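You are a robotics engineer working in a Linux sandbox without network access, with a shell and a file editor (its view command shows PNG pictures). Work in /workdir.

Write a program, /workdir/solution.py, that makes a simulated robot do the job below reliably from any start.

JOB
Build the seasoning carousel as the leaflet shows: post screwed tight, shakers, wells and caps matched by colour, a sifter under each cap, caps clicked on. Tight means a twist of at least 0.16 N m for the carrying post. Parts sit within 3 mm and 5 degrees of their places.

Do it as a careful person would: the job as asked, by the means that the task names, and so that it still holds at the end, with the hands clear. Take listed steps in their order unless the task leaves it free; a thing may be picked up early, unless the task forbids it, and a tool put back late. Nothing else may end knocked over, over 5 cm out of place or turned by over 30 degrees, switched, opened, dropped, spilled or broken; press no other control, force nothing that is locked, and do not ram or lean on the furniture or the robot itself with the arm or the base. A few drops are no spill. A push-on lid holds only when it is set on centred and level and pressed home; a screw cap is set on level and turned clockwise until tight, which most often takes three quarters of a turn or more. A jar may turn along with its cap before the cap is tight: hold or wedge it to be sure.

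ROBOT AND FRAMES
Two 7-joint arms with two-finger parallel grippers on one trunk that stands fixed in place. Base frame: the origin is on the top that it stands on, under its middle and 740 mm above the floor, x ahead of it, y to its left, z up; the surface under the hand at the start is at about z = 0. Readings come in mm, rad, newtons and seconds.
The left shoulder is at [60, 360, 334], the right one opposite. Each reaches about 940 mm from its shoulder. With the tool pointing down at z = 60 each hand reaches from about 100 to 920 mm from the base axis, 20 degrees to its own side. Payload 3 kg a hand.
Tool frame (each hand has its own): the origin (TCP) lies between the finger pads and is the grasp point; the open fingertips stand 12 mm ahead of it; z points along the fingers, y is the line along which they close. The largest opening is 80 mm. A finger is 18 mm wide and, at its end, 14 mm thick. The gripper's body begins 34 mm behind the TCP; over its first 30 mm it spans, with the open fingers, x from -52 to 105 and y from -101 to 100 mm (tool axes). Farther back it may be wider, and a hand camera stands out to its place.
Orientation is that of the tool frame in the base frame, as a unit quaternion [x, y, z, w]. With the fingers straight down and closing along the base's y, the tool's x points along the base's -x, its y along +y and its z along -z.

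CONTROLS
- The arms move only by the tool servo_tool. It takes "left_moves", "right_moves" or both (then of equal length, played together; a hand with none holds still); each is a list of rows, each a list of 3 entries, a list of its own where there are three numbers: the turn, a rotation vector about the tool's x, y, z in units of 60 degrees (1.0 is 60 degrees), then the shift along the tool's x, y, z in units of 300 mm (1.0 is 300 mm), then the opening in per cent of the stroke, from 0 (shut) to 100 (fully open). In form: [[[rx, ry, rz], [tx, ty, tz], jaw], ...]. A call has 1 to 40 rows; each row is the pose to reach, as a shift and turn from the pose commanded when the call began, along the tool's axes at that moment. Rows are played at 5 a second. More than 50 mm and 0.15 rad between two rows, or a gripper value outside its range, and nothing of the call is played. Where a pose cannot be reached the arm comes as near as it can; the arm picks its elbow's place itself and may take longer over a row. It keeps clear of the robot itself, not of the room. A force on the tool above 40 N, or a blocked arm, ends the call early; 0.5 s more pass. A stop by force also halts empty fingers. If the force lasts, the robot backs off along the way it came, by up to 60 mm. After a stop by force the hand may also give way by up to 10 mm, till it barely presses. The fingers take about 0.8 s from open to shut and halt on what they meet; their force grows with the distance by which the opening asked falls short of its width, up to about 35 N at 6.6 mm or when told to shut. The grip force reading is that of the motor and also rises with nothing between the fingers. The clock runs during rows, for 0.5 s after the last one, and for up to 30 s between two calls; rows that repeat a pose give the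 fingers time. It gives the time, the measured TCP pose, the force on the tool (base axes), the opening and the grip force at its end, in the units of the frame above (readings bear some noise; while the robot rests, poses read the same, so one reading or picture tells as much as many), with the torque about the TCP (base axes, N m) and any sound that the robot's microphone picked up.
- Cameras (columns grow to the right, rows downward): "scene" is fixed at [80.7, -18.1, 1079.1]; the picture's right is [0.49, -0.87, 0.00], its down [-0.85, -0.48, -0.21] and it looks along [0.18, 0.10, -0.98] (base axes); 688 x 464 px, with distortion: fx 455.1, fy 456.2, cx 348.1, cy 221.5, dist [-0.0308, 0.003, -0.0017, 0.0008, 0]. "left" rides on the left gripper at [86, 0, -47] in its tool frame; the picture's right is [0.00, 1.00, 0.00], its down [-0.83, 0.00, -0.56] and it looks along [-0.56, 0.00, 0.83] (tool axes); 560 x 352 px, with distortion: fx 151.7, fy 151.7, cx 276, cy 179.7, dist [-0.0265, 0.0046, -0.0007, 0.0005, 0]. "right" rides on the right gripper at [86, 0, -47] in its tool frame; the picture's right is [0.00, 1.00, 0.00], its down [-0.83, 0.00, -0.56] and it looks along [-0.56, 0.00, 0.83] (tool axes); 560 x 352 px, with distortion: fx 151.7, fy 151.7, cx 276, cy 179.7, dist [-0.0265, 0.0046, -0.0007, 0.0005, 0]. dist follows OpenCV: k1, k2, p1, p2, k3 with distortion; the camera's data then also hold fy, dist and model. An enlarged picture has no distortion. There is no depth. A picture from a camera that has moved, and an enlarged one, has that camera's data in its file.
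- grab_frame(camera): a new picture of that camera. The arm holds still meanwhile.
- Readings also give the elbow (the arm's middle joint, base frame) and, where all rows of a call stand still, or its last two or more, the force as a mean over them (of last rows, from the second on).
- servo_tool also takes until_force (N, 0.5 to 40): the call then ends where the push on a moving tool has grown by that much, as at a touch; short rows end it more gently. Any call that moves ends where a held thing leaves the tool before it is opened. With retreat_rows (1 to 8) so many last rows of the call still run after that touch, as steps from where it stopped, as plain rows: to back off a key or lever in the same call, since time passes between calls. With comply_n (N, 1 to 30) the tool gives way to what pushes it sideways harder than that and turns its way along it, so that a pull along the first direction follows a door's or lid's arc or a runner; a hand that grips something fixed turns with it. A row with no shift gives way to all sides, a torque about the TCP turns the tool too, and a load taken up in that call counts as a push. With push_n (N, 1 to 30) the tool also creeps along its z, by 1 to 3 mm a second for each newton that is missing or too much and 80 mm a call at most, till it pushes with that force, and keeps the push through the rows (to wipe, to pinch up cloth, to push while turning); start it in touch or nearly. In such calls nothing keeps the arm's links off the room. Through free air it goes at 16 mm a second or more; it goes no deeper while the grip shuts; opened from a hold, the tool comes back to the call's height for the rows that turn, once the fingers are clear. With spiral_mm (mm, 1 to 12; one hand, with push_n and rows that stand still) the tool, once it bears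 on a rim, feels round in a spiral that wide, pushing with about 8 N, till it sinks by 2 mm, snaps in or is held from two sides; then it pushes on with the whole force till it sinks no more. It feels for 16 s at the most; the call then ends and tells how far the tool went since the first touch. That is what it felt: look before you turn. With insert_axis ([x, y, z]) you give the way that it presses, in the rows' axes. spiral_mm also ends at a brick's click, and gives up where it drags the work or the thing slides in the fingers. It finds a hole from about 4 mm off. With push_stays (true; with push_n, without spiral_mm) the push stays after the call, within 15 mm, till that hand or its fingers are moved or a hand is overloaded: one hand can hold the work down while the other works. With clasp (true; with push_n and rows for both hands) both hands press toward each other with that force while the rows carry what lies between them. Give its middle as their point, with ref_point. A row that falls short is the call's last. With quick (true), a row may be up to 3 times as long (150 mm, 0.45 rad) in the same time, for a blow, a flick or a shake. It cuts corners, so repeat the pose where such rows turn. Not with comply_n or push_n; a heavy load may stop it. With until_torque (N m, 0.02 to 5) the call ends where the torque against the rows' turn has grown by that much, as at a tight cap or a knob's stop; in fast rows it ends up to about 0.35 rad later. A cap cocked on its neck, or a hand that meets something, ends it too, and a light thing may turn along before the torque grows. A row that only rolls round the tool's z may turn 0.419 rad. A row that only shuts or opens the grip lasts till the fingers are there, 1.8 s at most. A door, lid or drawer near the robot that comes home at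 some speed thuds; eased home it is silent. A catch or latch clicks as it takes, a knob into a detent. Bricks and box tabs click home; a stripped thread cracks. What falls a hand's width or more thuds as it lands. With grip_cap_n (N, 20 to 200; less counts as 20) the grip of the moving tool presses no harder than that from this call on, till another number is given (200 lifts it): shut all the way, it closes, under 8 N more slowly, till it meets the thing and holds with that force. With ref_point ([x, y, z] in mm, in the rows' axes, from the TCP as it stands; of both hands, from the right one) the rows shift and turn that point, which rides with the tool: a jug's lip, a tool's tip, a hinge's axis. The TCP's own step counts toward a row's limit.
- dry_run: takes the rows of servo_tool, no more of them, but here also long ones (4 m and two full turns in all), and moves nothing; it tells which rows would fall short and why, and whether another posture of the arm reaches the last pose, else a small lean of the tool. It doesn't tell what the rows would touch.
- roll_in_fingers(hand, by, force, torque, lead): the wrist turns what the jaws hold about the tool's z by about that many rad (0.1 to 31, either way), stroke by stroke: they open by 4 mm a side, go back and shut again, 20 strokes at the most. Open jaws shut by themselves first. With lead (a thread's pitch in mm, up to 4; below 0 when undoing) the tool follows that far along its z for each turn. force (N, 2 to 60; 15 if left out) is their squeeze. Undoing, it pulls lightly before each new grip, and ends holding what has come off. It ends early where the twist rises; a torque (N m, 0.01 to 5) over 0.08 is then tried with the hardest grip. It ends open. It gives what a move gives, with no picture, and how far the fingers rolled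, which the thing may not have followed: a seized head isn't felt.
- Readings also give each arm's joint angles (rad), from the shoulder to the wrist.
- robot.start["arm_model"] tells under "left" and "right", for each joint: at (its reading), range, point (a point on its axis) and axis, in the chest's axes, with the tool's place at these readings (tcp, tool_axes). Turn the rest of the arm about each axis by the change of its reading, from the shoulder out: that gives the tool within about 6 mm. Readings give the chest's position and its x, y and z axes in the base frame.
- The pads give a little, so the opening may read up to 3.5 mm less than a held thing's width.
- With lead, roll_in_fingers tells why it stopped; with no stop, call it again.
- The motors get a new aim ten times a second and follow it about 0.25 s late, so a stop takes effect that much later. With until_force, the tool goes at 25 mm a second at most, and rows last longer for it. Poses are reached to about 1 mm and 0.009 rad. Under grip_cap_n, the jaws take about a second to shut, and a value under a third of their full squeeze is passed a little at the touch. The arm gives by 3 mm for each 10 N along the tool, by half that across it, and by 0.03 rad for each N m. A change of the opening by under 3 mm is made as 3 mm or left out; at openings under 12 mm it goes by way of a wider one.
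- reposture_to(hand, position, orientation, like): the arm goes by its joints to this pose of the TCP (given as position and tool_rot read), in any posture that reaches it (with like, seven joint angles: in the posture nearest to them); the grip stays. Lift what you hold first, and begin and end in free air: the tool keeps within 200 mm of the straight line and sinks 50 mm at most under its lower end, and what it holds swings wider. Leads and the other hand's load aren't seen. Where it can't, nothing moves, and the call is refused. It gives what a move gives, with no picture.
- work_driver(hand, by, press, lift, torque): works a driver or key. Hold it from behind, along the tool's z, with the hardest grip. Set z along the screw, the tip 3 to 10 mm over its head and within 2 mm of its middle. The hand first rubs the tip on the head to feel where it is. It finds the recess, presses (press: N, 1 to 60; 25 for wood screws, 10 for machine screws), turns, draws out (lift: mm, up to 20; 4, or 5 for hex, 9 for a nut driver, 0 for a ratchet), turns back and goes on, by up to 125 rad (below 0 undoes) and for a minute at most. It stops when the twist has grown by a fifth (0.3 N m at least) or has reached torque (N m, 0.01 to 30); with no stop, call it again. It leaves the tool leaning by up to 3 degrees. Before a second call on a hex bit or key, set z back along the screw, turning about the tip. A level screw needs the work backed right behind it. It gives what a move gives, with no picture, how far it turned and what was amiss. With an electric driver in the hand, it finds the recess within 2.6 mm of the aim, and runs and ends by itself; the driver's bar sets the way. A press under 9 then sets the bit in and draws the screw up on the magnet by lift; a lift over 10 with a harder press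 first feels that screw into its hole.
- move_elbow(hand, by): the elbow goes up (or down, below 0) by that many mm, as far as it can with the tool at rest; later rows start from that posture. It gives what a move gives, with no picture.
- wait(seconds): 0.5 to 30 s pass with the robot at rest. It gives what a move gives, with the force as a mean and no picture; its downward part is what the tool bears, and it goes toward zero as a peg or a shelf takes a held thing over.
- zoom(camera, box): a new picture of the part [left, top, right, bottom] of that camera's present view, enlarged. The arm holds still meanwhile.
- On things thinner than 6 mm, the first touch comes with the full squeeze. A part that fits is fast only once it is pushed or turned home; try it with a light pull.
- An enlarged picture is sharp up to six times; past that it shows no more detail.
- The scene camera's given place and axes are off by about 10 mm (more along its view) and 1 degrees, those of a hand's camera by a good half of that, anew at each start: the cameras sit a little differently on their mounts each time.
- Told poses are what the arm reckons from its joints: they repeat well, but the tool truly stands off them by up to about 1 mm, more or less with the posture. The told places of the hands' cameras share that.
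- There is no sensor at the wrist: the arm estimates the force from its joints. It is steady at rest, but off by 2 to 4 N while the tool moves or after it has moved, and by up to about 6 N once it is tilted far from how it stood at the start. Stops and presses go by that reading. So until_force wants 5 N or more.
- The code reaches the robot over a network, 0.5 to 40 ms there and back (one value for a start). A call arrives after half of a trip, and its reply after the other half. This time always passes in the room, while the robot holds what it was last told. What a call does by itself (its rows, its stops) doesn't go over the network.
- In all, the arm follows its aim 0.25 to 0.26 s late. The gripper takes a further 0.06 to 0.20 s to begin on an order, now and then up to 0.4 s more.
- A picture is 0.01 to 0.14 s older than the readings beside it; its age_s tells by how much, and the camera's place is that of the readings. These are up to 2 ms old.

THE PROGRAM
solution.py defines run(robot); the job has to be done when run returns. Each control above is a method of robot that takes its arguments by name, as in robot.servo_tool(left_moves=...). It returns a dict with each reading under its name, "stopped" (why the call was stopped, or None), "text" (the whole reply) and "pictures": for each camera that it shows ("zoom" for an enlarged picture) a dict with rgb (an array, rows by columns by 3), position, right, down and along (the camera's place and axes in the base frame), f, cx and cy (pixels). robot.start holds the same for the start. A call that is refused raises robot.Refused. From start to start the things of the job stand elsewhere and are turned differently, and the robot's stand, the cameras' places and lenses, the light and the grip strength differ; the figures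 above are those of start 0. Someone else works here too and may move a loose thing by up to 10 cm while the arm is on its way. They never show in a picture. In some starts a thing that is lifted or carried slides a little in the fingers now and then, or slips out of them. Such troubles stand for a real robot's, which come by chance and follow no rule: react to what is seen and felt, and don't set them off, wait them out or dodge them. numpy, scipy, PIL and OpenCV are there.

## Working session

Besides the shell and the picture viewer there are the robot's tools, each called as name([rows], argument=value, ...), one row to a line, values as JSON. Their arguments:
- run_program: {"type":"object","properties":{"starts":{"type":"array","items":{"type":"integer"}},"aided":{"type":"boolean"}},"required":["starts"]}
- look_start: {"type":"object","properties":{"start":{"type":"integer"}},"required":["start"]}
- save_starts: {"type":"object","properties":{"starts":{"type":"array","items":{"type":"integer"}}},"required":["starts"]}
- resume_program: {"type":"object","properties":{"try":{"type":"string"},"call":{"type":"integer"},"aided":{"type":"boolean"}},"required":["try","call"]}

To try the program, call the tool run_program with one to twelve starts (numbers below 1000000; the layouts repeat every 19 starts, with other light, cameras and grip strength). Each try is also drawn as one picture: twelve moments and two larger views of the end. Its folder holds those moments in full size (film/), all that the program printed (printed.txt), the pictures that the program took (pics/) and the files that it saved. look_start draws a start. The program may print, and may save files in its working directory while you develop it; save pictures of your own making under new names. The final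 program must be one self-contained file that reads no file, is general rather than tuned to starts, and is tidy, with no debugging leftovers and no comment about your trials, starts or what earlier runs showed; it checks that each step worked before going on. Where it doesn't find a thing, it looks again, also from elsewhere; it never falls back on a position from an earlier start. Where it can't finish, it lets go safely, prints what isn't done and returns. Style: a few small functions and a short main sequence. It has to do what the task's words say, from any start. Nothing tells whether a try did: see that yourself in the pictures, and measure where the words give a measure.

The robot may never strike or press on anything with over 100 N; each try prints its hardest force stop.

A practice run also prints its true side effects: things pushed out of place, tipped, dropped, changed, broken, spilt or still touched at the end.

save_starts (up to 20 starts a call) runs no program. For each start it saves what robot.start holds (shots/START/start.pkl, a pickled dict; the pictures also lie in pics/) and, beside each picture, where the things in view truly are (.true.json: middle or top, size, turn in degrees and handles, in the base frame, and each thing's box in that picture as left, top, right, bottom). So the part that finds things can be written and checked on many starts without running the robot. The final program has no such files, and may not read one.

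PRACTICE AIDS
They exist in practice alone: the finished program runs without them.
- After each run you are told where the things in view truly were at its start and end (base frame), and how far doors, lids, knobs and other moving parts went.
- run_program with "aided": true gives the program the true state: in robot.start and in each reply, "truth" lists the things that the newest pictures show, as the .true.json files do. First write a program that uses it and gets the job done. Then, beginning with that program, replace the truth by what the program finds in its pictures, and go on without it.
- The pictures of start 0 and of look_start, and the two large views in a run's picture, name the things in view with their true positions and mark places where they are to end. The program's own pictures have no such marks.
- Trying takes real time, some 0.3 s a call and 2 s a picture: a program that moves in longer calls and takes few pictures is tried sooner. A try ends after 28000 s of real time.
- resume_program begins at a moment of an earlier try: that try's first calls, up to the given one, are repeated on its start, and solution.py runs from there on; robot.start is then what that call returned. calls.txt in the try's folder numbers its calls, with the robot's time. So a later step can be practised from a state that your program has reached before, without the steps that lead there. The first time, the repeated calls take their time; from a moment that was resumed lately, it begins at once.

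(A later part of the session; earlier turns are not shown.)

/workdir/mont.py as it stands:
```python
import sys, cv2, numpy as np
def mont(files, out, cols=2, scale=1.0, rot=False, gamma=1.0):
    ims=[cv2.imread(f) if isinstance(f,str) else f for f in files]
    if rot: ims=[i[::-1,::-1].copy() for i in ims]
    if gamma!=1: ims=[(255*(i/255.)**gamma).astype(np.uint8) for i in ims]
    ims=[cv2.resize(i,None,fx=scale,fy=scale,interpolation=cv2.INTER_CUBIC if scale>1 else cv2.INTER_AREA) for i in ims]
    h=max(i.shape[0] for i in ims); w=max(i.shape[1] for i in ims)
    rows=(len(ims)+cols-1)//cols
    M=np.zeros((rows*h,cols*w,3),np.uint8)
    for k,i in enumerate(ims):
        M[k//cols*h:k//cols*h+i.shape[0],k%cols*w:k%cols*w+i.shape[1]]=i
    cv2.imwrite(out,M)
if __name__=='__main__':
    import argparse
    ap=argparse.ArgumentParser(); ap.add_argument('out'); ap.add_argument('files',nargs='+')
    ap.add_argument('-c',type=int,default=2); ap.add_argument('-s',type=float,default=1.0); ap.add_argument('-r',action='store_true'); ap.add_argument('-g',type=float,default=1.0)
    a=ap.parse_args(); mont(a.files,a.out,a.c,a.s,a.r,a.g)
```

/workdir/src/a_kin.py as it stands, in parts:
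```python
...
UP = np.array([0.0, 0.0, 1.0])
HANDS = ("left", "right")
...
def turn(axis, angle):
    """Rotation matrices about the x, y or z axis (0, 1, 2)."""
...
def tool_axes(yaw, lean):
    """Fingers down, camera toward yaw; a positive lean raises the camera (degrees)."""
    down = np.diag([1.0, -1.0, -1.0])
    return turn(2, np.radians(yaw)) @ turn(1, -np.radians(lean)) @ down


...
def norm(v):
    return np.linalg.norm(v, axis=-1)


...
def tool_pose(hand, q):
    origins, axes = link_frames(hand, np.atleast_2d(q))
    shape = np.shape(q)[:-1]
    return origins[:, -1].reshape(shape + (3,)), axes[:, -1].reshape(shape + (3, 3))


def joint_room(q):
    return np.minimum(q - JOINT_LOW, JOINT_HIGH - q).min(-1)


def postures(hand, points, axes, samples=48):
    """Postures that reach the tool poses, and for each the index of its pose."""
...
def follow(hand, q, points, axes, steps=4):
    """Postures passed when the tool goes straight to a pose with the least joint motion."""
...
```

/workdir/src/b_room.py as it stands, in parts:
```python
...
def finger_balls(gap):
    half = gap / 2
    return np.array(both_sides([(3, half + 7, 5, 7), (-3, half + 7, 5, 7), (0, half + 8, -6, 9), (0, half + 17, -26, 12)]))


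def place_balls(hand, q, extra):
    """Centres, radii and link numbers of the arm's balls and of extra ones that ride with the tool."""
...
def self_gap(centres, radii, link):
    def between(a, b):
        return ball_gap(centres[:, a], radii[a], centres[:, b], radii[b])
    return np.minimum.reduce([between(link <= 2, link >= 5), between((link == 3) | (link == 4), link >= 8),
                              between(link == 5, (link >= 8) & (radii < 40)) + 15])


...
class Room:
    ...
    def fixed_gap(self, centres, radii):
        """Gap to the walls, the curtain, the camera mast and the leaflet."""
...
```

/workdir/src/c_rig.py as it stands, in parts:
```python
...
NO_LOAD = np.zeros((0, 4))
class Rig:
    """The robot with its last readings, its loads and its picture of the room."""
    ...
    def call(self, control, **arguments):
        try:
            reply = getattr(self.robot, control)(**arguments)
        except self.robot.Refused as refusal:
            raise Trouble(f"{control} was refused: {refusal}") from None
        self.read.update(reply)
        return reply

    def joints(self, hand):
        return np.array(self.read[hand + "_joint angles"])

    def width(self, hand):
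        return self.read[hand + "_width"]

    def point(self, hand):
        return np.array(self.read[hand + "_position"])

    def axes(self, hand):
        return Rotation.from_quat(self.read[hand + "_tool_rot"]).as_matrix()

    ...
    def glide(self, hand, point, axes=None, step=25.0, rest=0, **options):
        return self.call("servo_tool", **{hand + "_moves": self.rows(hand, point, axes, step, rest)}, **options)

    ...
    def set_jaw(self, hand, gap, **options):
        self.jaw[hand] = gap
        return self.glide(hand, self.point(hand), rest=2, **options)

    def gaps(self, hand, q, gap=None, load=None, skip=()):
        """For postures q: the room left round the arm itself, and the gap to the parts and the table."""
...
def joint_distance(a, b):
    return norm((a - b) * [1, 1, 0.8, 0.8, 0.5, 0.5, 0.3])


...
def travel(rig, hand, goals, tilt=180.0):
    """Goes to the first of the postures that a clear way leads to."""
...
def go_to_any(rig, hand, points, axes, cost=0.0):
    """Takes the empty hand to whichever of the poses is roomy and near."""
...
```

View /workdir/tmp/a.png

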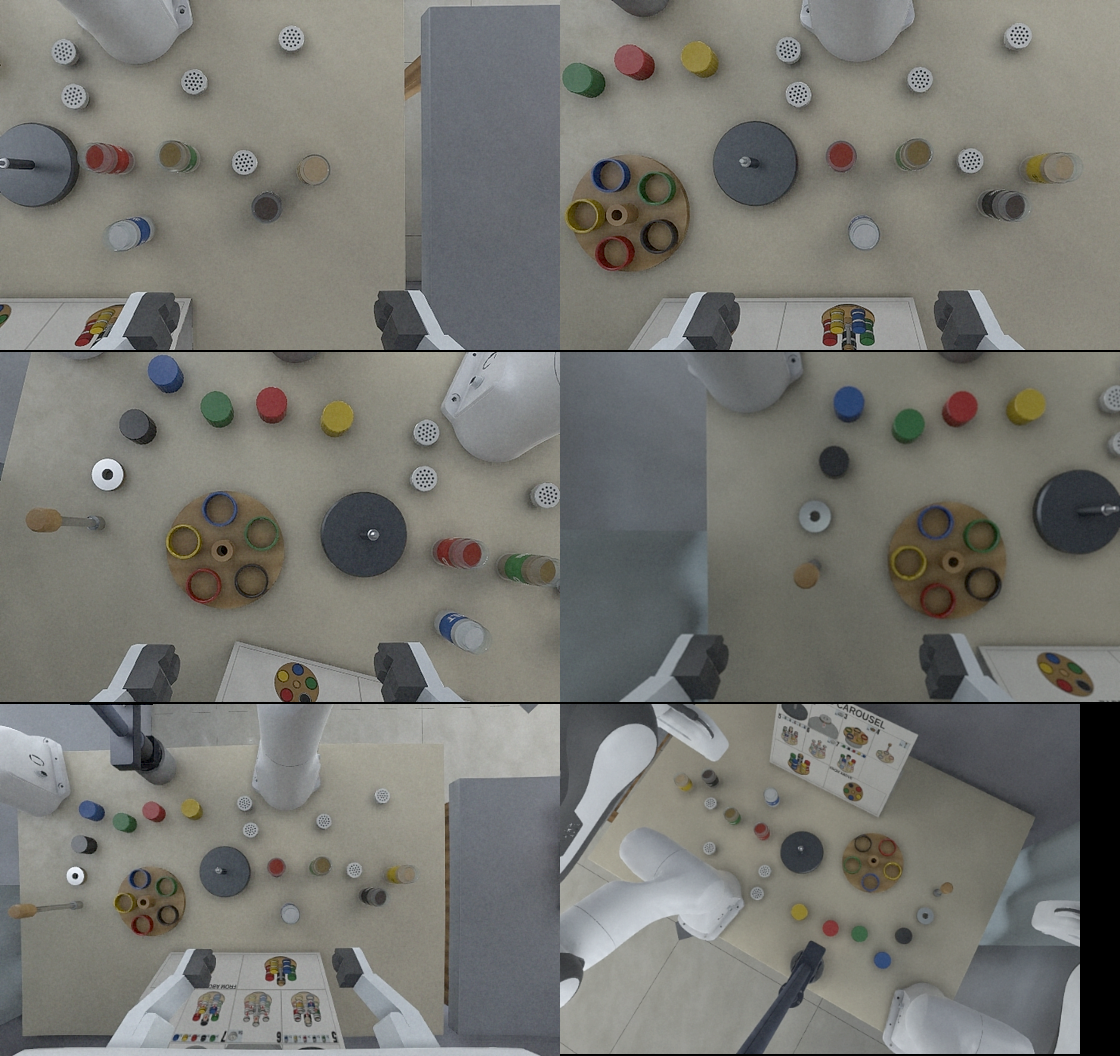

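```bash
cd /workdir; cat > exp.py <<'EOF'
import pickle, time
CAMERA_AT = np.array([86., 0, -47])
CAMERA_AXES = np.array([[0, 1, 0], [-.827, 0, -.562], [-.562, 0, .827]])
class P:
    def __init__(s, t): s.t = t
    def solids(s): return [(*s.t['centre'][:2], s.t['size'][0] / 2, 0, s.t['size'][2])]
def run(robot):
    rig = Rig(robot); log = []
    def keep(tag, hand, pic, what=None):
        log.append(dict(tag=tag, hand=hand, pic=pic, what=what, read={k: v for k, v in rig.read.items() if k.startswith(('left_', 'right_'))}))
    def zoom(tag, hand, at, half, what=None):
        R = rig.axes(hand); v = CAMERA_AXES @ (R.T @ (at - rig.point(hand)) - CAMERA_AT)
        u = np.array([276, 179.7]) + 151.7 * v[:2] / v[2]; k = half * 151.7 / v[2] * norm(v) / v[2]
        box = [max(0, u[0] - 1.6 * k), max(0, u[1] - k), min(560, u[0] + 1.6 * k), min(352, u[1] + k)]
        keep(tag, hand, robot.zoom(camera=hand, box=[int(b) for b in box])['pictures']['zoom'], what)
    def station(hand, y):
        R = tool_axes(np.array([180., 172, 188]), 34)
        go_to_any(rig, hand, np.array([330, y, 430.]) - R @ CAMERA_AT, R, np.array([0, 2., 2.]))
        keep('wide', hand, robot.grab_frame(camera=hand)['pictures'][hand])
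        keep('survey', hand, robot.zoom(camera=hand, box=[112, 72, 440, 277])['pictures']['zoom'])
    truth = robot.start['truth']
    rig.room.parts = [P(t) for t in truth]
    foot = min(190, [t['centre'][1] for t in truth if t['name'] == 'turntable'][0] + 215)
    rig.room.right = foot - 622
    rig.room.leaflet = (470, foot - 220, foot + 260)
    for hand in HANDS:
        for y in foot + np.array([410, 140, -130, -400]):
            if (y > 0) == (hand == 'left'):
                station(hand, y)
        for dx, z, yaw in [(60, 200, 180), (60, 200, 105), (60, 200, 255), (30, 125, 180), (-20, 150, 140), (-20, 150, 220)]:
            try:
                R = tool_axes(np.array([yaw] * 2), np.array([0, 15]))
                go_to_any(rig, hand, np.array([[300. + dx, foot, z]] * 2), R, np.array([0, 2.]))
                zoom('calib', hand, np.array([300, foot, 20.]), 100)
            except Trouble as e: print(e)
        for t in truth:
            c = np.array(t['centre'])
            if (c[1] > 0) != (hand == 'left'): continue
            yaw, lean = [a.ravel() for a in np.meshgrid(np.arange(0, 360, 30.), [0., 15, 30, 45, 60])]
            R = tool_axes(yaw, lean)
            try:
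                go_to_any(rig, hand, np.array([c[0], c[1], max(14, t['size'][2] - 9)]) - 80 * R[:, :, 2], R, lean / 10)
                zoom('hover', hand, c, max(t['size']) * .5 + 22, t)
            except Trouble as e: print(t['name'], c, e)
    pickle.dump((log, truth), open('log.pkl', 'wb'))
EOF
cat src/a_kin.py src/b_room.py src/c_rig.py exp.py > solution.py
```

```text
(no output)
```

run_program(starts=[0,1,3,6,9,13], aided=true)

```text
start 0: the program ran to its end; ended at 156 s after 125 calls; force stops 0; side effects: none; picture: runs/009_start0/film.png
truly, at the start (base frame, mm): thrust bearing middle [306.0, -245.0, 5.0], turned -78.0 degrees; turntable middle [380.0, -25.0, 15.0], turned -70.0 degrees; salt shaker middle [410.0, 364.0, 34.0], turned -75.0 degrees; sifter middle [116.0, 247.0, 8.0], turned -111.0 degrees; sugar shaker middle [315.0, 650.0, 34.0], turned -108.0 degrees; sifter middle [189.0, 262.0, 8.0], turned -74.0 degrees; chilli shaker middle [294.0, 331.0, 34.0], turned -97.0 degrees; sifter middle [167.0, 460.0, 8.0], turned -95.0 degrees; pepper shaker middle [370.0, 579.0, 34.0], turned -92.0 degrees; sifter middle [300.0, 541.0, 8.0], turned -82.0 degrees; cumin shaker middle [292.0, 442.0, 34.0], turned -85.0 degrees; sifter middle [100.0, 620.0, 8.0], turned -94.0 degrees; carrying post middle [390.0, -247.0, 54.0], turned -66.0 degrees; shaker cap middle [123.0, -189.0, 11.0], turned -85.0 degrees; shaker cap middle [128.0, 101.0, 11.0], turned -90.0 degrees; shaker cap middle [132.0, -7.0, 11.0], turned -95.0 degrees
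truly, at the end (base frame, mm): thrust bearing middle [306.0, -245.0, 5.0], turned -78.0 degrees; turntable middle [380.0, -25.0, 15.0], turned -70.0 degrees; salt shaker middle [410.0, 364.0, 34.0], turned -75.0 degrees; sifter middle [116.0, 247.0, 8.0], turned -111.0 degrees; sugar shaker middle [315.0, 650.0, 34.0], turned -108.0 degrees; sifter middle [189.0, 262.0, 8.0], turned -74.0 degrees; chilli shaker middle [294.0, 331.0, 34.0], turned -97.0 degrees; sifter middle [167.0, 460.0, 8.0], turned -95.0 degrees; pepper shaker middle [370.0, 579.0, 34.0], turned -92.0 degrees; sifter middle [300.0, 541.0, 8.0], turned -82.0 degrees; cumin shaker middle [292.0, 442.0, 34.0], turned -85.0 degrees; sifter middle [100.0, 620.0, 8.0], turned -94.0 degrees; carrying post middle [390.0, -247.0, 54.0], turned -66.0 degrees; shaker cap middle [123.0, -189.0, 11.0], turned -85.0 degrees; shaker cap middle [128.0, 101.0, 11.0], turned -90.0 degrees; shaker cap middle [132.0, -7.0, 11.0], turned -95.0 degrees
sifter [116. 247.   8.] reposture_to was refused: it found no way there; nothing moved

start 1: the program ran to its end; ended at 126 s after 105 calls; force stops 0; side effects: none; picture: runs/009_start1/film.png
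truly, at the start (base frame, mm): thrust bearing middle [301.0, -636.0, 5.0], turned -70.0 degrees; turntable middle [380.0, -425.0, 15.0], turned -70.0 degrees; salt shaker middle [406.0, 31.0, 34.0], turned -76.0 degrees; sifter middle [300.0, -86.0, 8.0], turned -66.0 degrees; sugar shaker middle [361.0, 238.0, 34.0], turned -125.0 degrees; sifter middle [178.0, -30.0, 8.0], turned -106.0 degrees; chilli shaker middle [402.0, -73.0, 34.0], turned -110.0 degrees; sifter middle [133.0, 64.0, 8.0], turned -81.0 degrees; pepper shaker middle [286.0, 82.0, 34.0], turned -97.0 degrees; sifter middle [287.0, 151.0, 8.0], turned -94.0 degrees; cumin shaker middle [328.0, 8.0, 34.0], turned -117.0 degrees; sifter middle [152.0, 190.0, 8.0], turned -68.0 degrees; carrying post middle [372.0, -633.0, 54.0], turned -79.0 degrees; shaker cap middle [157.0, -567.0, 11.0], turned -90.0 degrees; shaker cap middle [181.0, -323.0, 11.0], turned -111.0 degrees; shaker cap middle [211.0, -417.0, 11.0], turned -114.0 degrees
truly, at the end (base frame, mm): thrust bearing middle [301.0, -636.0, 5.0], turned -70.0 degrees; turntable middle [380.0, -425.0, 15.0], turned -70.0 degrees; salt shaker middle [406.0, 31.0, 34.0], turned -76.0 degrees; sifter middle [300.0, -86.0, 8.0], turned -66.0 degrees; sugar shaker middle [361.0, 238.0, 34.0], turned -125.0 degrees; sifter middle [178.0, -30.0, 8.0], turned -106.0 degrees; chilli shaker middle [402.0, -73.0, 34.0], turned -110.0 degrees; sifter middle [133.0, 64.0, 8.0], turned -81.0 degrees; pepper shaker middle [286.0, 82.0, 34.0], turned -97.0 degrees; sifter middle [287.0, 151.0, 8.0], turned -94.0 degrees; cumin shaker middle [328.0, 8.0, 34.0], turned -117.0 degrees; sifter middle [152.0, 190.0, 8.0], turned -68.0 degrees; shaker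 cap middle [157.0, -567.0, 11.0], turned -90.0 degrees; shaker cap middle [181.0, -323.0, 11.0], turned -111.0 degrees; shaker cap middle [211.0, -417.0, 11.0], turned -114.0 degrees; shaker cap middle [130.0, -643.0, 11.0], turned -63.0 degrees

start 3: the program ran to its end; ended at 157 s after 126 calls; force stops 0; side effects: none; picture: runs/009_start3/film.png
truly, at the start (base frame, mm): thrust bearing middle [304.0, -222.0, 5.0], turned -112.0 degrees; turntable middle [453.0, -34.0, 15.0], turned -83.0 degrees; salt shaker middle [414.0, 453.0, 34.0], turned -78.0 degrees; sifter middle [167.0, 267.0, 8.0], turned -118.0 degrees; sugar shaker middle [402.0, 667.0, 34.0], turned -61.0 degrees; sifter middle [212.0, 342.0, 8.0], turned -105.0 degrees; chilli shaker middle [370.0, 318.0, 34.0], turned -130.0 degrees; sifter middle [187.0, 464.0, 8.0], turned -100.0 degrees; pepper shaker middle [447.0, 530.0, 34.0], turned -124.0 degrees; sifter middle [133.0, 557.0, 8.0], turned -73.0 degrees; cumin shaker middle [291.0, 446.0, 34.0], turned -97.0 degrees; sifter middle [270.0, 556.0, 8.0], turned -86.0 degrees; carrying post middle [291.0, -80.0, 54.0], turned -72.0 degrees; shaker cap middle [178.0, -171.0, 11.0], turned -105.0 degrees; shaker cap middle [132.0, 192.0, 11.0], turned -66.0 degrees; shaker cap middle [258.0, 36.0, 11.0], turned -87.0 degrees
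truly, at the end (base frame, mm): thrust bearing middle [304.0, -222.0, 5.0], turned -112.0 degrees; turntable middle [453.0, -34.0, 15.0], turned -83.0 degrees; salt shaker middle [414.0, 453.0, 34.0], turned -78.0 degrees; sifter middle [167.0, 267.0, 8.0], turned -118.0 degrees; sugar shaker middle [402.0, 667.0, 34.0], turned -61.0 degrees; sifter middle [212.0, 342.0, 8.0], turned -105.0 degrees; chilli shaker middle [370.0, 318.0, 34.0], turned -130.0 degrees; sifter middle [187.0, 464.0, 8.0], turned -100.0 degrees; pepper shaker middle [447.0, 530.0, 34.0], turned -124.0 degrees; sifter middle [133.0, 557.0, 8.0], turned -73.0 degrees; cumin shaker middle [291.0, 446.0, 34.0], turned -97.0 degrees; sifter middle [270.0, 556.0, 8.0], turned -86.0 degrees; carrying post middle [291.0, -80.0, 54.0], turned -72.0 degrees; shaker cap middle [178.0, -171.0, 11.0], turned -105.0 degrees; shaker cap middle [132.0, 192.0, 11.0], turned -66.0 degrees; shaker cap middle [258.0, 36.0, 11.0], turned -87.0 degrees

start 6: the program ran to its end; ended at 129 s after 110 calls; force stops 0; side effects: none; picture: runs/009_start6/film.png
truly, at the start (base frame, mm): thrust bearing middle [302.0, -376.0, 5.0], turned -103.0 degrees; turntable middle [396.0, -184.0, 15.0], turned -76.0 degrees; salt shaker middle [398.0, 229.0, 34.0], turned -113.0 degrees; sifter middle [112.0, 55.0, 8.0], turned -109.0 degrees; sugar shaker middle [373.0, 473.0, 34.0], turned -98.0 degrees; sifter middle [181.0, 203.0, 8.0], turned -109.0 degrees; chilli shaker middle [350.0, 149.0, 34.0], turned -87.0 degrees; sifter middle [173.0, 321.0, 8.0], turned -109.0 degrees; pepper shaker middle [320.0, 352.0, 34.0], turned -87.0 degrees; sifter middle [291.0, 420.0, 8.0], turned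 -72.0 degrees; cumin shaker middle [302.0, 282.0, 34.0], turned -77.0 degrees; sifter middle [267.0, 487.0, 8.0], turned -70.0 degrees; carrying post middle [535.0, -348.0, 54.0], turned -65.0 degrees; shaker cap middle [110.0, -243.0, 11.0], turned -58.0 degrees; shaker cap middle [138.0, -65.0, 11.0], turned -92.0 degrees; shaker cap middle [125.0, -136.0, 11.0], turned -94.0 degrees
truly, at the end (base frame, mm): thrust bearing middle [302.0, -376.0, 5.0], turned -103.0 degrees; turntable middle [396.0, -184.0, 15.0], turned -76.0 degrees; salt shaker middle [398.0, 229.0, 34.0], turned -113.0 degrees; sifter middle [112.0, 55.0, 8.0], turned -109.0 degrees; sugar shaker middle [373.0, 473.0, 34.0], turned -98.0 degrees; sifter middle [181.0, 203.0, 8.0], turned -109.0 degrees; chilli shaker middle [350.0, 149.0, 34.0], turned -87.0 degrees; sifter middle [173.0, 321.0, 8.0], turned -109.0 degrees; pepper shaker middle [320.0, 352.0, 34.0], turned -87.0 degrees; sifter middle [291.0, 420.0, 8.0], turned -72.0 degrees; cumin shaker middle [302.0, 282.0, 34.0], turned -77.0 degrees; sifter middle [267.0, 487.0, 8.0], turned -70.0 degrees; carrying post middle [535.0, -348.0, 54.0], turned -65.0 degrees; shaker cap middle [110.0, -243.0, 11.0], turned -58.0 degrees; shaker cap middle [138.0, -65.0, 11.0], turned -92.0 degrees; shaker cap middle [125.0, -136.0, 11.0], turned -94.0 degrees
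sifter [173. 321.   8.] reposture_to was refused: it found no way there; nothing moved
shaker cap [ 110. -243.   11.] reposture_to was refused: it found no way there; nothing moved

start 9: the program ran to its end; ended at 122 s after 104 calls; force stops 0; side effects: none; picture: runs/009_start9/film.png
truly, at the start (base frame, mm): thrust bearing middle [306.0, -612.0, 5.0], turned -94.0 degrees; turntable middle [426.0, -457.0, 15.0], turned -90.0 degrees; salt shaker middle [344.0, 81.0, 34.0], turned -99.0 degrees; sugar shaker middle [424.0, 227.0, 34.0], turned -107.0 degrees; chilli shaker middle [316.0, -74.0, 34.0], turned -86.0 degrees; sifter middle [114.0, 58.0, 8.0], turned -78.0 degrees; pepper shaker middle [345.0, 182.0, 34.0], turned -71.0 degrees; sifter middle [135.0, 138.0, 8.0], turned -68.0 degrees; cumin shaker middle [296.0, 10.0, 34.0], turned -79.0 degrees; sifter middle [239.0, 101.0, 8.0], turned -73.0 degrees; carrying post middle [413.0, -612.0, 54.0], turned -97.0 degrees; shaker cap middle [119.0, -508.0, 11.0], turned -108.0 degrees; shaker cap middle [217.0, -331.0, 11.0], turned -111.0 degrees; shaker cap middle [283.0, -416.0, 11.0], turned -91.0 degrees; shaker cap middle [188.0, -685.0, 11.0], turned -88.0 degrees; shaker cap middle [209.0, -504.0, 11.0], turned -61.0 degrees
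truly, at the end (base frame, mm): thrust bearing middle [306.0, -612.0, 5.0], turned -94.0 degrees; turntable middle [426.0, -457.0, 15.0], turned -90.0 degrees; salt shaker middle [344.0, 81.0, 34.0], turned -99.0 degrees; sifter middle [168.0, -181.0, 8.0], turned -93.0 degrees; sugar shaker middle [424.0, 227.0, 34.0], turned -107.0 degrees; sifter middle [203.0, -21.0, 8.0], turned -59.0 degrees; chilli shaker middle [316.0, -74.0, 34.0], turned -86.0 degrees; sifter middle [114.0, 58.0, 8.0], turned -78.0 degrees; pepper shaker middle [345.0, 182.0, 34.0], turned -71.0 degrees; sifter middle [135.0, 138.0, 8.0], turned -68.0 degrees; cumin shaker middle [296.0, 10.0, 34.0], turned -79.0 degrees; sifter middle [239.0, 101.0, 8.0], turned -73.0 degrees; carrying post middle [413.0, -612.0, 54.0], turned -97.0 degrees; shaker cap middle [119.0, -508.0, 11.0], turned -108.0 degrees; shaker cap middle [217.0, -331.0, 11.0], turned -111.0 degrees; shaker cap middle [283.0, -416.0, 11.0], turned -91.0 degrees

start 13: the program ran to its end; ended at 125 s after 109 calls; force stops 0; side effects: none; picture: runs/009_start13/film.png
truly, at the start (base frame, mm): thrust bearing middle [301.0, -637.0, 5.0], turned -111.0 degrees; turntable middle [380.0, -425.0, 15.0], turned -70.0 degrees; salt shaker middle [332.0, 85.0, 34.0], turned -96.0 degrees; sifter middle [196.0, -93.0, 8.0], turned -77.0 degrees; sugar shaker middle [323.0, 256.0, 34.0], turned -72.0 degrees; sifter middle [98.0, -47.0, 8.0], turned -55.0 degrees; chilli shaker middle [297.0, -97.0, 34.0], turned -102.0 degrees; sifter middle [109.0, 37.0, 8.0], turned -51.0 degrees; pepper shaker middle [343.0, 172.0, 34.0], turned -117.0 degrees; sifter middle [258.0, 80.0, 8.0], turned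 -122.0 degrees; cumin shaker middle [368.0, 10.0, 34.0], turned -78.0 degrees; sifter middle [112.0, 137.0, 8.0], turned -77.0 degrees; carrying post middle [435.0, -625.0, 54.0], turned -109.0 degrees; shaker cap middle [144.0, -260.0, 11.0], turned -95.0 degrees; shaker cap middle [199.0, -341.0, 11.0], turned -79.0 degrees; shaker cap middle [168.0, -693.0, 11.0], turned -120.0 degrees
truly, at the end (base frame, mm): thrust bearing middle [301.0, -637.0, 5.0], turned -111.0 degrees; turntable middle [380.0, -425.0, 15.0], turned -70.0 degrees; salt shaker middle [332.0, 85.0, 34.0], turned -96.0 degrees; sifter middle [196.0, -93.0, 8.0], turned -77.0 degrees; sugar shaker middle [323.0, 256.0, 34.0], turned -72.0 degrees; sifter middle [98.0, -47.0, 8.0], turned -55.0 degrees; chilli shaker middle [297.0, -97.0, 34.0], turned -102.0 degrees; sifter middle [109.0, 37.0, 8.0], turned -51.0 degrees; pepper shaker middle [343.0, 172.0, 34.0], turned -117.0 degrees; sifter middle [258.0, 80.0, 8.0], turned -122.0 degrees; cumin shaker middle [368.0, 10.0, 34.0], turned -78.0 degrees; sifter middle [112.0, 137.0, 8.0], turned -77.0 degrees; carrying post middle [435.0, -625.0, 54.0], turned -109.0 degrees; shaker cap middle [97.0, -516.0, 11.0], turned -98.0 degrees; shaker cap middle [144.0, -260.0, 11.0], turned -95.0 degrees; shaker cap middle [199.0, -341.0, 11.0], turned -79.0 degrees
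shaker cap [ 144. -260.   11.] reposture_to was refused: it found no way there; nothing moved
shaker cap [ 199. -341.   11.] reposture_to was refused: it found no way there; nothing moved
```

```bash
cd /workdir; python3 - <<EOF
import pickle, cv2, numpy as np
from mont import mont
L,tr=pickle.load(open('runs/009_start3/log.pkl','rb'))
H={}
for l in L:
    if l['tag']=='hover': H.setdefault(l['what']['name'],l)
names=['thrust bearing','turntable','carrying post','salt shaker','sugar shaker','pepper shaker','cumin shaker','sifter','shaker cap']
mont([H[n]['pic']['rgb'][:,:,::-1].copy() for n in names],'tmp/a.png',3,1.0,True,0.7)
EOF
```

```text
(no output)
```

View /workdir/tmp/a.png

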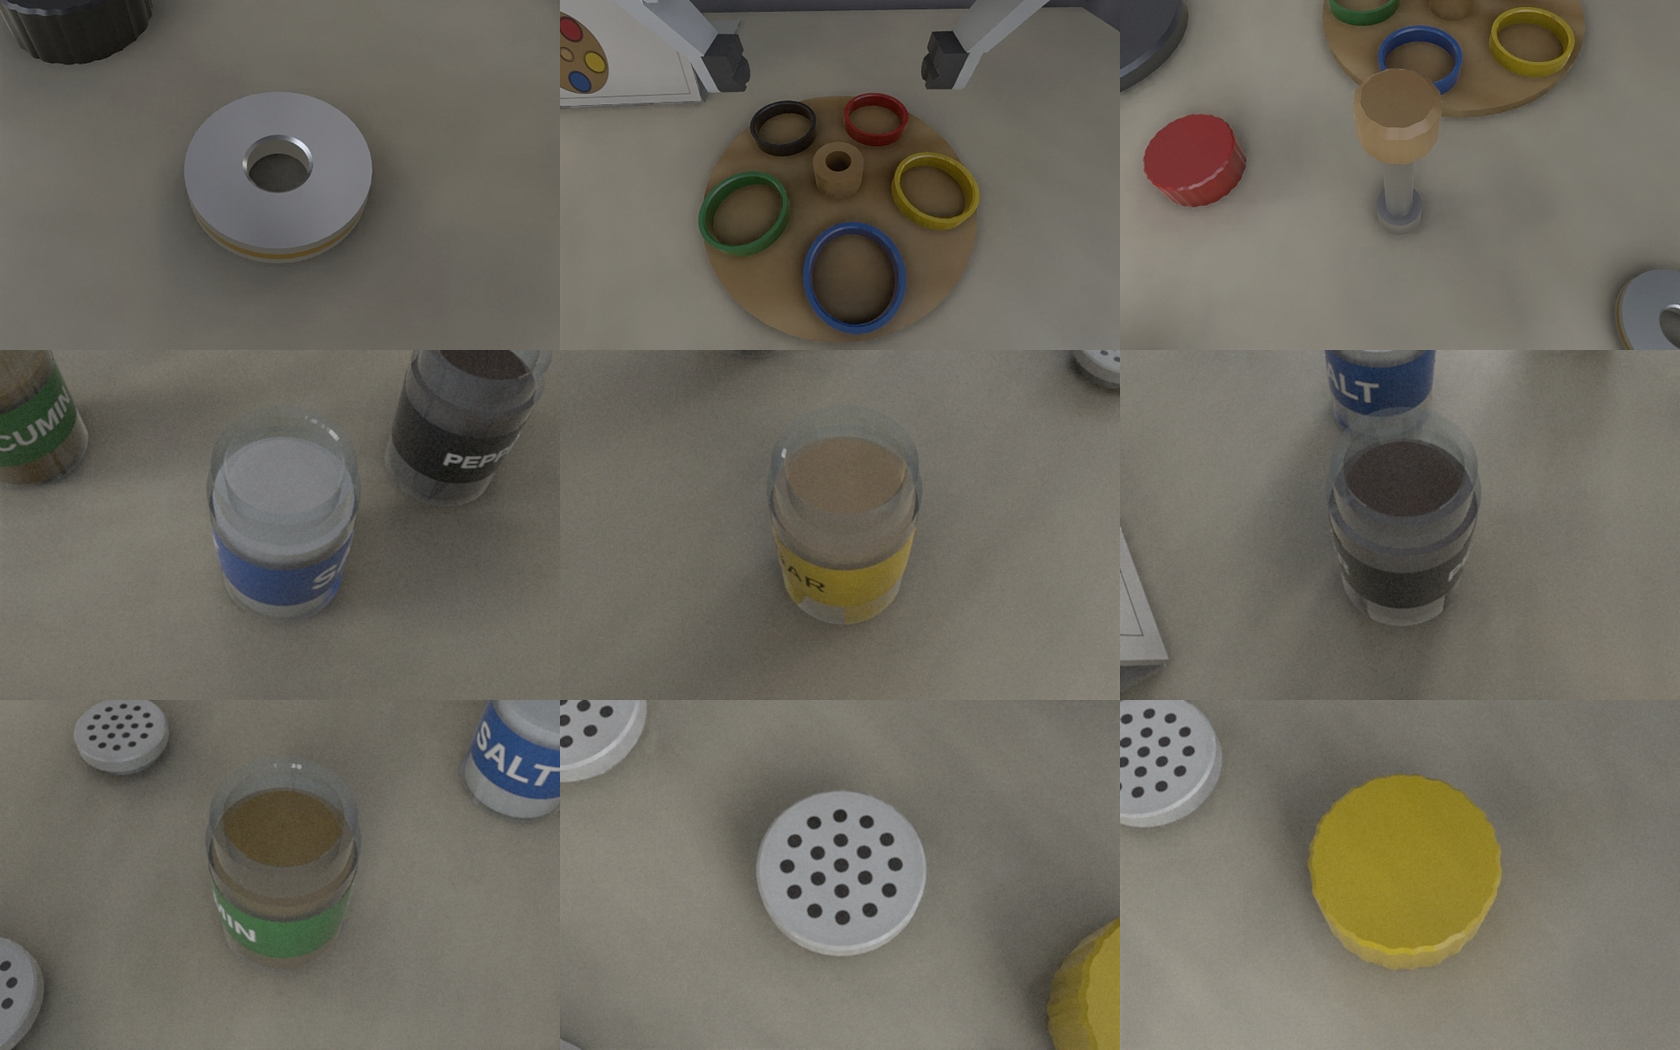

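```bash
cd /workdir; cat > exphead.py <<'EOF'
import pickle, time
np.set_printoptions(precision=2, suppress=True, linewidth=160)
CAMERA_AT = np.array([86., 0, -47])
CAMERA_AXES = np.array([[0, 1, 0], [-.827, 0, -.562], [-.562, 0, .827]])
class P:
    def __init__(s, t): s.t = t
    def solids(s): return [(*s.t['centre'][:2], s.t['size'][0] / 2, 0, s.t['size'][2])]
log = []
def shot(rig, tag, hand, at, half, what=None):
    R = rig.axes(hand); v = CAMERA_AXES @ (R.T @ (at - rig.point(hand)) - CAMERA_AT)
    u = np.array([276, 179.7]) + 151.7 * v[:2] / v[2]; k = half * 151.7 / v[2] * norm(v) / v[2]
    box = [max(0, u[0] - 1.6 * k), max(0, u[1] - k), min(560, u[0] + 1.6 * k), min(352, u[1] + k)]
    pic = rig.robot.zoom(camera=hand, box=[int(b) for b in box])['pictures']['zoom']
    log.append(dict(tag=tag, hand=hand, pic=pic, what=what, read={k: v for k, v in rig.read.items() if k.startswith(('left_', 'right_'))}))
    pickle.dump(log, open('log.pkl', 'wb'))
def extra(r):
    return [l for l in r['text'].split('\n') if not l.startswith(('left', 'right', 'time_s', 'chest'))]
def say(rig, tag, h, r):
    print(tag, rig.point(h), 'F', rig.read[h + '_ft_force'], 'T', rig.read[h + '_ft_torque'], 'w', rig.width(h), rig.read[h + '_gripper_force'], r['stopped'], extra(r))
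EOF
cat > exp.py <<'EOF'
def run(robot):
    global park
    rig = Rig(robot); truth = robot.start['truth']
    rig.room.parts = [P(t) for t in truth]; foot = -210
    rig.room.right = foot - 622; rig.room.leaflet = (480, foot - 220, foot + 260)
    h = 'right'
    go_to_any(rig, h, np.array([[320., foot - 170, 85]] * 3), tool_axes(np.array([270., 280, 260]), -40))
    shot(rig, 'foot_side', h, np.array([300, foot, 34.]), 48)
    shot(rig, 'foot_side2', h, np.array([300, foot, 55.]), 22)
    park(rig, h)
    R = tool_axes(np.array([90.]), -56)
    go_to_any(rig, 'left', np.array([380, 300, 280.]) - R @ CAMERA_AT, R)
    park = lambda *a: None
    for name, p, zg, zc, half in [('bearing', [301, -636], 13.5, 4, 24), ('post', [372, -633], 99, 54, 60), ('cap', [157, -567], 17, 11, 24), ('turntable', [380, -425], 25, 15, 65), ('shaker', [402, -73], 50, 34, 40), ('sifter', [178, -30], 16, 8, 22)]:
        rig.room.parts = [P(t) for t in truth if t['centre'][:2] != p]
        yaw = np.arange(0, 360, 15.) if name != 'shaker' else np.array([150., 165])
        R = tool_axes(yaw, 0); G = np.tile(np.array(p + [zg], float), (len(yaw), 1))
        q, i = postures(h, G + 80 * UP, R); path = follow(h, q, G[i], R[i])
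        a, b = rig.gaps(h, path.reshape(-1, 7), 60 if name != 'bearing' else 70)
        ok = np.minimum(a - 8, b + 3).reshape(len(q), -1).min(1)
        if not (ok > 0).any(): print(name, 'no grip', ok.max()); continue
        q = q[ok > 0]; goal = travel(rig, h, q[np.argsort(joint_distance(q, rig.joints(h)) - .1 * np.minimum(ok[ok > 0], 5))][:5])
        rig.set_jaw(h, 60 if name != 'bearing' else 70)
        g = np.array(p + [zg], float)
        say(rig, name, h, rig.glide(h, g, step=15, rest=1))
        shot(rig, name + '_pre', h, np.array(p + [zc]), half * 1.5)
        say(rig, 'shut', h, rig.set_jaw(h, 0))
        say(rig, 'up', h, rig.glide(h, g + 80 * UP, rest=1))
        shot(rig, name + '_held', h, np.array(p + [80 + zc]), half * 1.5)
        rig.load[h] = np.array([[0, 0, zg - 15, 20]] + ([[80 * np.cos(t), 80 * np.sin(t), 15, 20] for t in range(6)] if name == 'turntable' else []), float)
        go_to_any(rig, h, np.array([[380, 30 - 40 * (name == 'turntable'), 280. + zg - zc]] * 2), tool_axes(np.array([270., 90]), 0), np.array([0, 5.]))
        P0, R0 = rig.point(h), rig.axes(h)
        shot(rig, name + '_side', 'left', P0 - (zg - zc) * UP, half)
        rig.glide(h, P0 + 30 * UP, turn(0, np.radians(40)) @ R0)
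        shot(rig, name + '_under', 'left', rig.point(h) + rig.axes(h)[:, 2] * (zg - zc), half)
        rig.glide(h, P0, R0)
        travel(rig, h, [goal])
        rig.glide(h, g + 8 * UP)
        say(rig, 'down', h, rig.glide(h, g - 6 * UP, until_force=6))
        rig.set_jaw(h, 60 if name != 'bearing' else 70); rig.load[h] = NO_LOAD
        rig.glide(h, g + 80 * UP)
EOF
cat src/a_kin.py src/b_room.py src/c_rig.py exphead.py exp.py > solution.py
```

```text
(no output)
```

run_program(starts=[1], aided=true)

```text
start 1: the program crashed; ended at 93 s after 64 calls; force stops 0; side effects: sc cap salt is still touched; picture: runs/010_start1/film.png
truly, at the start (base frame, mm): thrust bearing middle [301.0, -636.0, 5.0], turned -70.0 degrees; turntable middle [380.0, -425.0, 15.0], turned -70.0 degrees; salt shaker middle [406.0, 31.0, 34.0], turned -76.0 degrees; sifter middle [300.0, -86.0, 8.0], turned -66.0 degrees; sugar shaker middle [361.0, 238.0, 34.0], turned -125.0 degrees; sifter middle [178.0, -30.0, 8.0], turned -106.0 degrees; chilli shaker middle [402.0, -73.0, 34.0], turned -110.0 degrees; sifter middle [133.0, 64.0, 8.0], turned -81.0 degrees; pepper shaker middle [286.0, 82.0, 34.0], turned -97.0 degrees; sifter middle [287.0, 151.0, 8.0], turned -94.0 degrees; cumin shaker middle [328.0, 8.0, 34.0], turned -117.0 degrees; sifter middle [152.0, 190.0, 8.0], turned -68.0 degrees; carrying post middle [372.0, -633.0, 54.0], turned -79.0 degrees; shaker cap middle [157.0, -567.0, 11.0], turned -90.0 degrees; shaker cap middle [181.0, -323.0, 11.0], turned -111.0 degrees; shaker cap middle [211.0, -417.0, 11.0], turned -114.0 degrees
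truly, at the end (base frame, mm): thrust bearing middle [301.0, -636.0, 5.0], turned -69.0 degrees; turntable middle [380.0, -425.0, 15.0], turned -70.0 degrees; salt shaker middle [406.0, 31.0, 34.0], turned -76.0 degrees; sifter middle [300.0, -86.0, 8.0], turned -66.0 degrees; sugar shaker middle [361.0, 238.0, 34.0], turned -125.0 degrees; sifter middle [178.0, -30.0, 8.0], turned -106.0 degrees; chilli shaker middle [402.0, -73.0, 34.0], turned -110.0 degrees; sifter middle [133.0, 64.0, 8.0], turned -81.0 degrees; pepper shaker middle [286.0, 82.0, 34.0], turned -97.0 degrees; sifter middle [287.0, 151.0, 8.0], turned -94.0 degrees; cumin shaker middle [328.0, 8.0, 34.0], turned -117.0 degrees; sifter middle [152.0, 190.0, 8.0], turned -68.0 degrees; carrying post middle [371.0, -632.0, 54.0], turned -79.0 degrees; shaker cap middle [156.0, -568.0, 92.0], turned -90.0 degrees; shaker cap middle [181.0, -323.0, 11.0], turned -111.0 degrees; shaker cap middle [130.0, -643.0, 11.0], turned -63.0 degrees
ool changed by as much as was asked; the commanded pose now lies on the row's line, as far along as the tool got"]
post [ 372.4 -633.4   98.8] F [-1.7, -1.6, 1.1] T [0.15, -0.1, 0.13] w 60.1 0.1 None ['head pan, tilt: [-0.319, 1.119]']
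shut [ 372.4 -633.4   98.8] F [-1.7, -1.8, 1.0] T [0.15, -0.12, 0.13] w 31.4 34.4 None ['head pan, tilt: [-0.319, 1.119]']
up [ 372.3 -632.8  179.5] F [-0.6, -1.4, -2.2] T [-0.01, 0.0, 0.01] w 31.4 33.9 None ['head pan, tilt: [-0.319, 1.119]']
down [ 372.1 -632.6   98.7] F [-0.8, -0.3, -0.3] T [-0.08, -0.02, 0.13] w 31.4 33.9 stopped in row 1 (right hand): the force on the tool changed by as much as was asked; the commanded pose now lies on the row's line, as far along as the tool got ['head pan, tilt: [-0.319, 1.119]', "stopped in row 1 (right hand): the force on the tool changed by as much as was asked; the commanded pose now lies on the row's line, as far along as the tool got"]
cap [ 157.  -567.7   16.4] F [-1.1, -0.1, -0.5] T [-0.06, 0.01, 0.17] w 60.4 0.0 None ['head pan, tilt: [-0.319, 1.119]']
shut [ 157.1 -566.7   16.6] F [-1.5, -1.1, 0.5] T [0.02, -0.16, 0.16] w 49.5 33.8 None ['head pan, tilt: [-0.319, 1.119]']
up [ 156.7 -567.3   96.9] F [-1.3, -0.5, -1.5] T [0.02, -0.09, -0.01] w 49.2 33.8 None ['head pan, tilt: [-0.319, 1.119]']
Traceback (most recent call last):
  File "solution.py", line 458, in run
    go_to_any(rig, h, np.array([[380, 30 - 40 * (name == 'turntable'), 280. + zg - zc]] * 2), tool_axes(np.array([270., 90]), 0), np.array([0, 5.]))
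    ~~~~~~~~~^^^^^^^^^^^^^^^^^^^^^^^^^^^^^^^^^^^^^^^^^^^^^^^^^^^^^^^^^^^^^^^^^^^^^^^^^^^^^^^^^^^^^^^^^^^^^^^^^^^^^^^^^^^^^^^^^^^^^^^^^^^^^^^^^^^^^^^
  File "solution.py", line 408, in go_to_any
    travel(rig, hand, q[order[:40:8]])
    ~~~~~~^^^^^^^^^^^^^^^^^^^^^^^^^^^^
  File "solution.py", line 388, in travel
    drive(rig, hand, way)
    ~~~~~^^^^^^^^^^^^^^^^
  File "solution.py", line 377, in drive
    reply = rig.call("reposture_to", hand=hand, position=point.tolist(), like=q.tolist(),
  File "solution.py", line 254, in call
    raise Trouble(f"{control} was refused: {refusal}") from None
<run_path>.Trouble: reposture_to was refused: it found no way there; nothing moved
```

```bash
cd /workdir; tail -4 runs/010_start1/calls.txt; python3 - <<EOF
import pickle, cv2, numpy as np
from mont import mont
L=pickle.load(open('runs/010_start1/log.pkl','rb'))
H={l['tag']:l for l in L}
print(H['cap_held']['read']['right_joint angles'])
names=['foot_side','foot_side2','bearing_side','bearing_under','post_side','post_under','bearing_held','post_held','cap_held']
mont([H[n]['pic']['rgb'][:,:,::-1].copy() for n in names],'tmp/a.png',3,1.0,True,0.7)
EOF
```

```text
60 89.3 s zoom
61 90.8 s servo_tool
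62 92.8 s servo_tool
63 92.9 s zoom
[-0.08, 0.209, -1.229, 2.758, -2.576, -0.367, 0.257]
```

View /workdir/tmp/a.png

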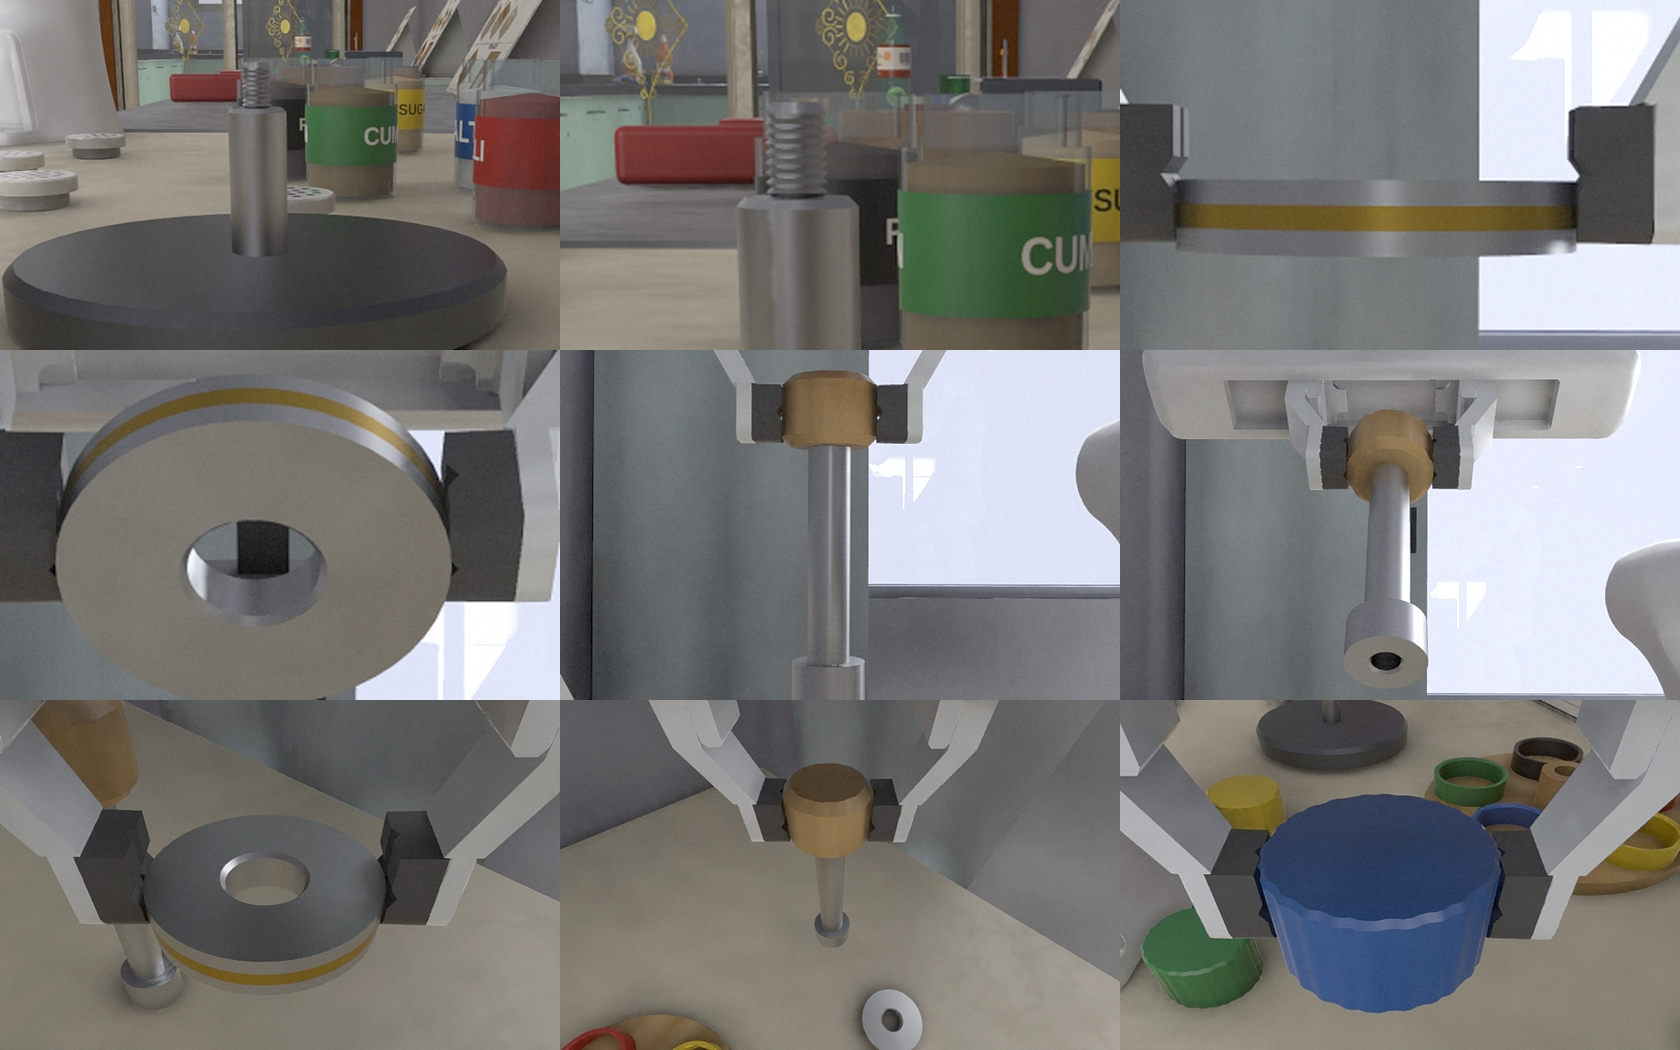

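```bash
cd /workdir; cat > exp.py <<'EOF'
def run(robot):
    rig = Rig(robot); foot = -210; out = []
    rig.room.right = foot - 622; rig.room.leaflet = (480, foot - 220, foot + 260)
    h = 'right'; park(rig, 'left'); rng = np.random.default_rng(3)
    def safe(Q):
        c, r, l = place_balls(h, Q, finger_balls(80)); m = l >= 3
        return (rig.room.fixed_gap(c[:, m], r[m]) > 15) & ((c[:, m, 2] - r[m]).min(1) > 135) & (joint_room(Q) > .03), self_gap(c, r, l)
    for it in range(700):
        q0 = rig.joints(h)
        n = 150
        az = rng.uniform(-1.3, 1.3, n); rad = rng.uniform(130, 300, n)
        Pt = np.c_[60 + rad * np.cos(az), -360 + rad * np.sin(az), rng.uniform(150, 230, n)]
        Q, i = postures(h, Pt, tool_axes(rng.uniform(0, 360, n), rng.uniform(-20, 60, n)), 24)
        Q = Q[np.argsort(np.abs(Q - q0).max(1))[:200]]; Q = Q[rng.permutation(len(Q))]
        ok, g = safe(Q); Q = Q[ok & (g > -5)]
        for q in Q[:40]:
            ok, g = safe(np.linspace(q0, q, 20))
            if ok.all() and g.min() > -8: break
        else: continue
        p, r = tool_pose(h, q)
        try:
            res = rig.call('reposture_to', hand=h, position=p.tolist(), like=q.tolist(), orientation=Rotation.from_matrix(r).as_quat().tolist())
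            out.append((q0, q, rig.joints(h), res['time_s'], res['stopped']))
            if res['stopped']: print(res['stopped'])
        except Trouble as e:
            out.append((q0, q, None, None, str(e)))
    pickle.dump(out, open('log.pkl', 'wb'))
EOF
cat src/a_kin.py src/b_room.py src/c_rig.py exphead.py exp.py > solution.py
```

```text
(no output)
```

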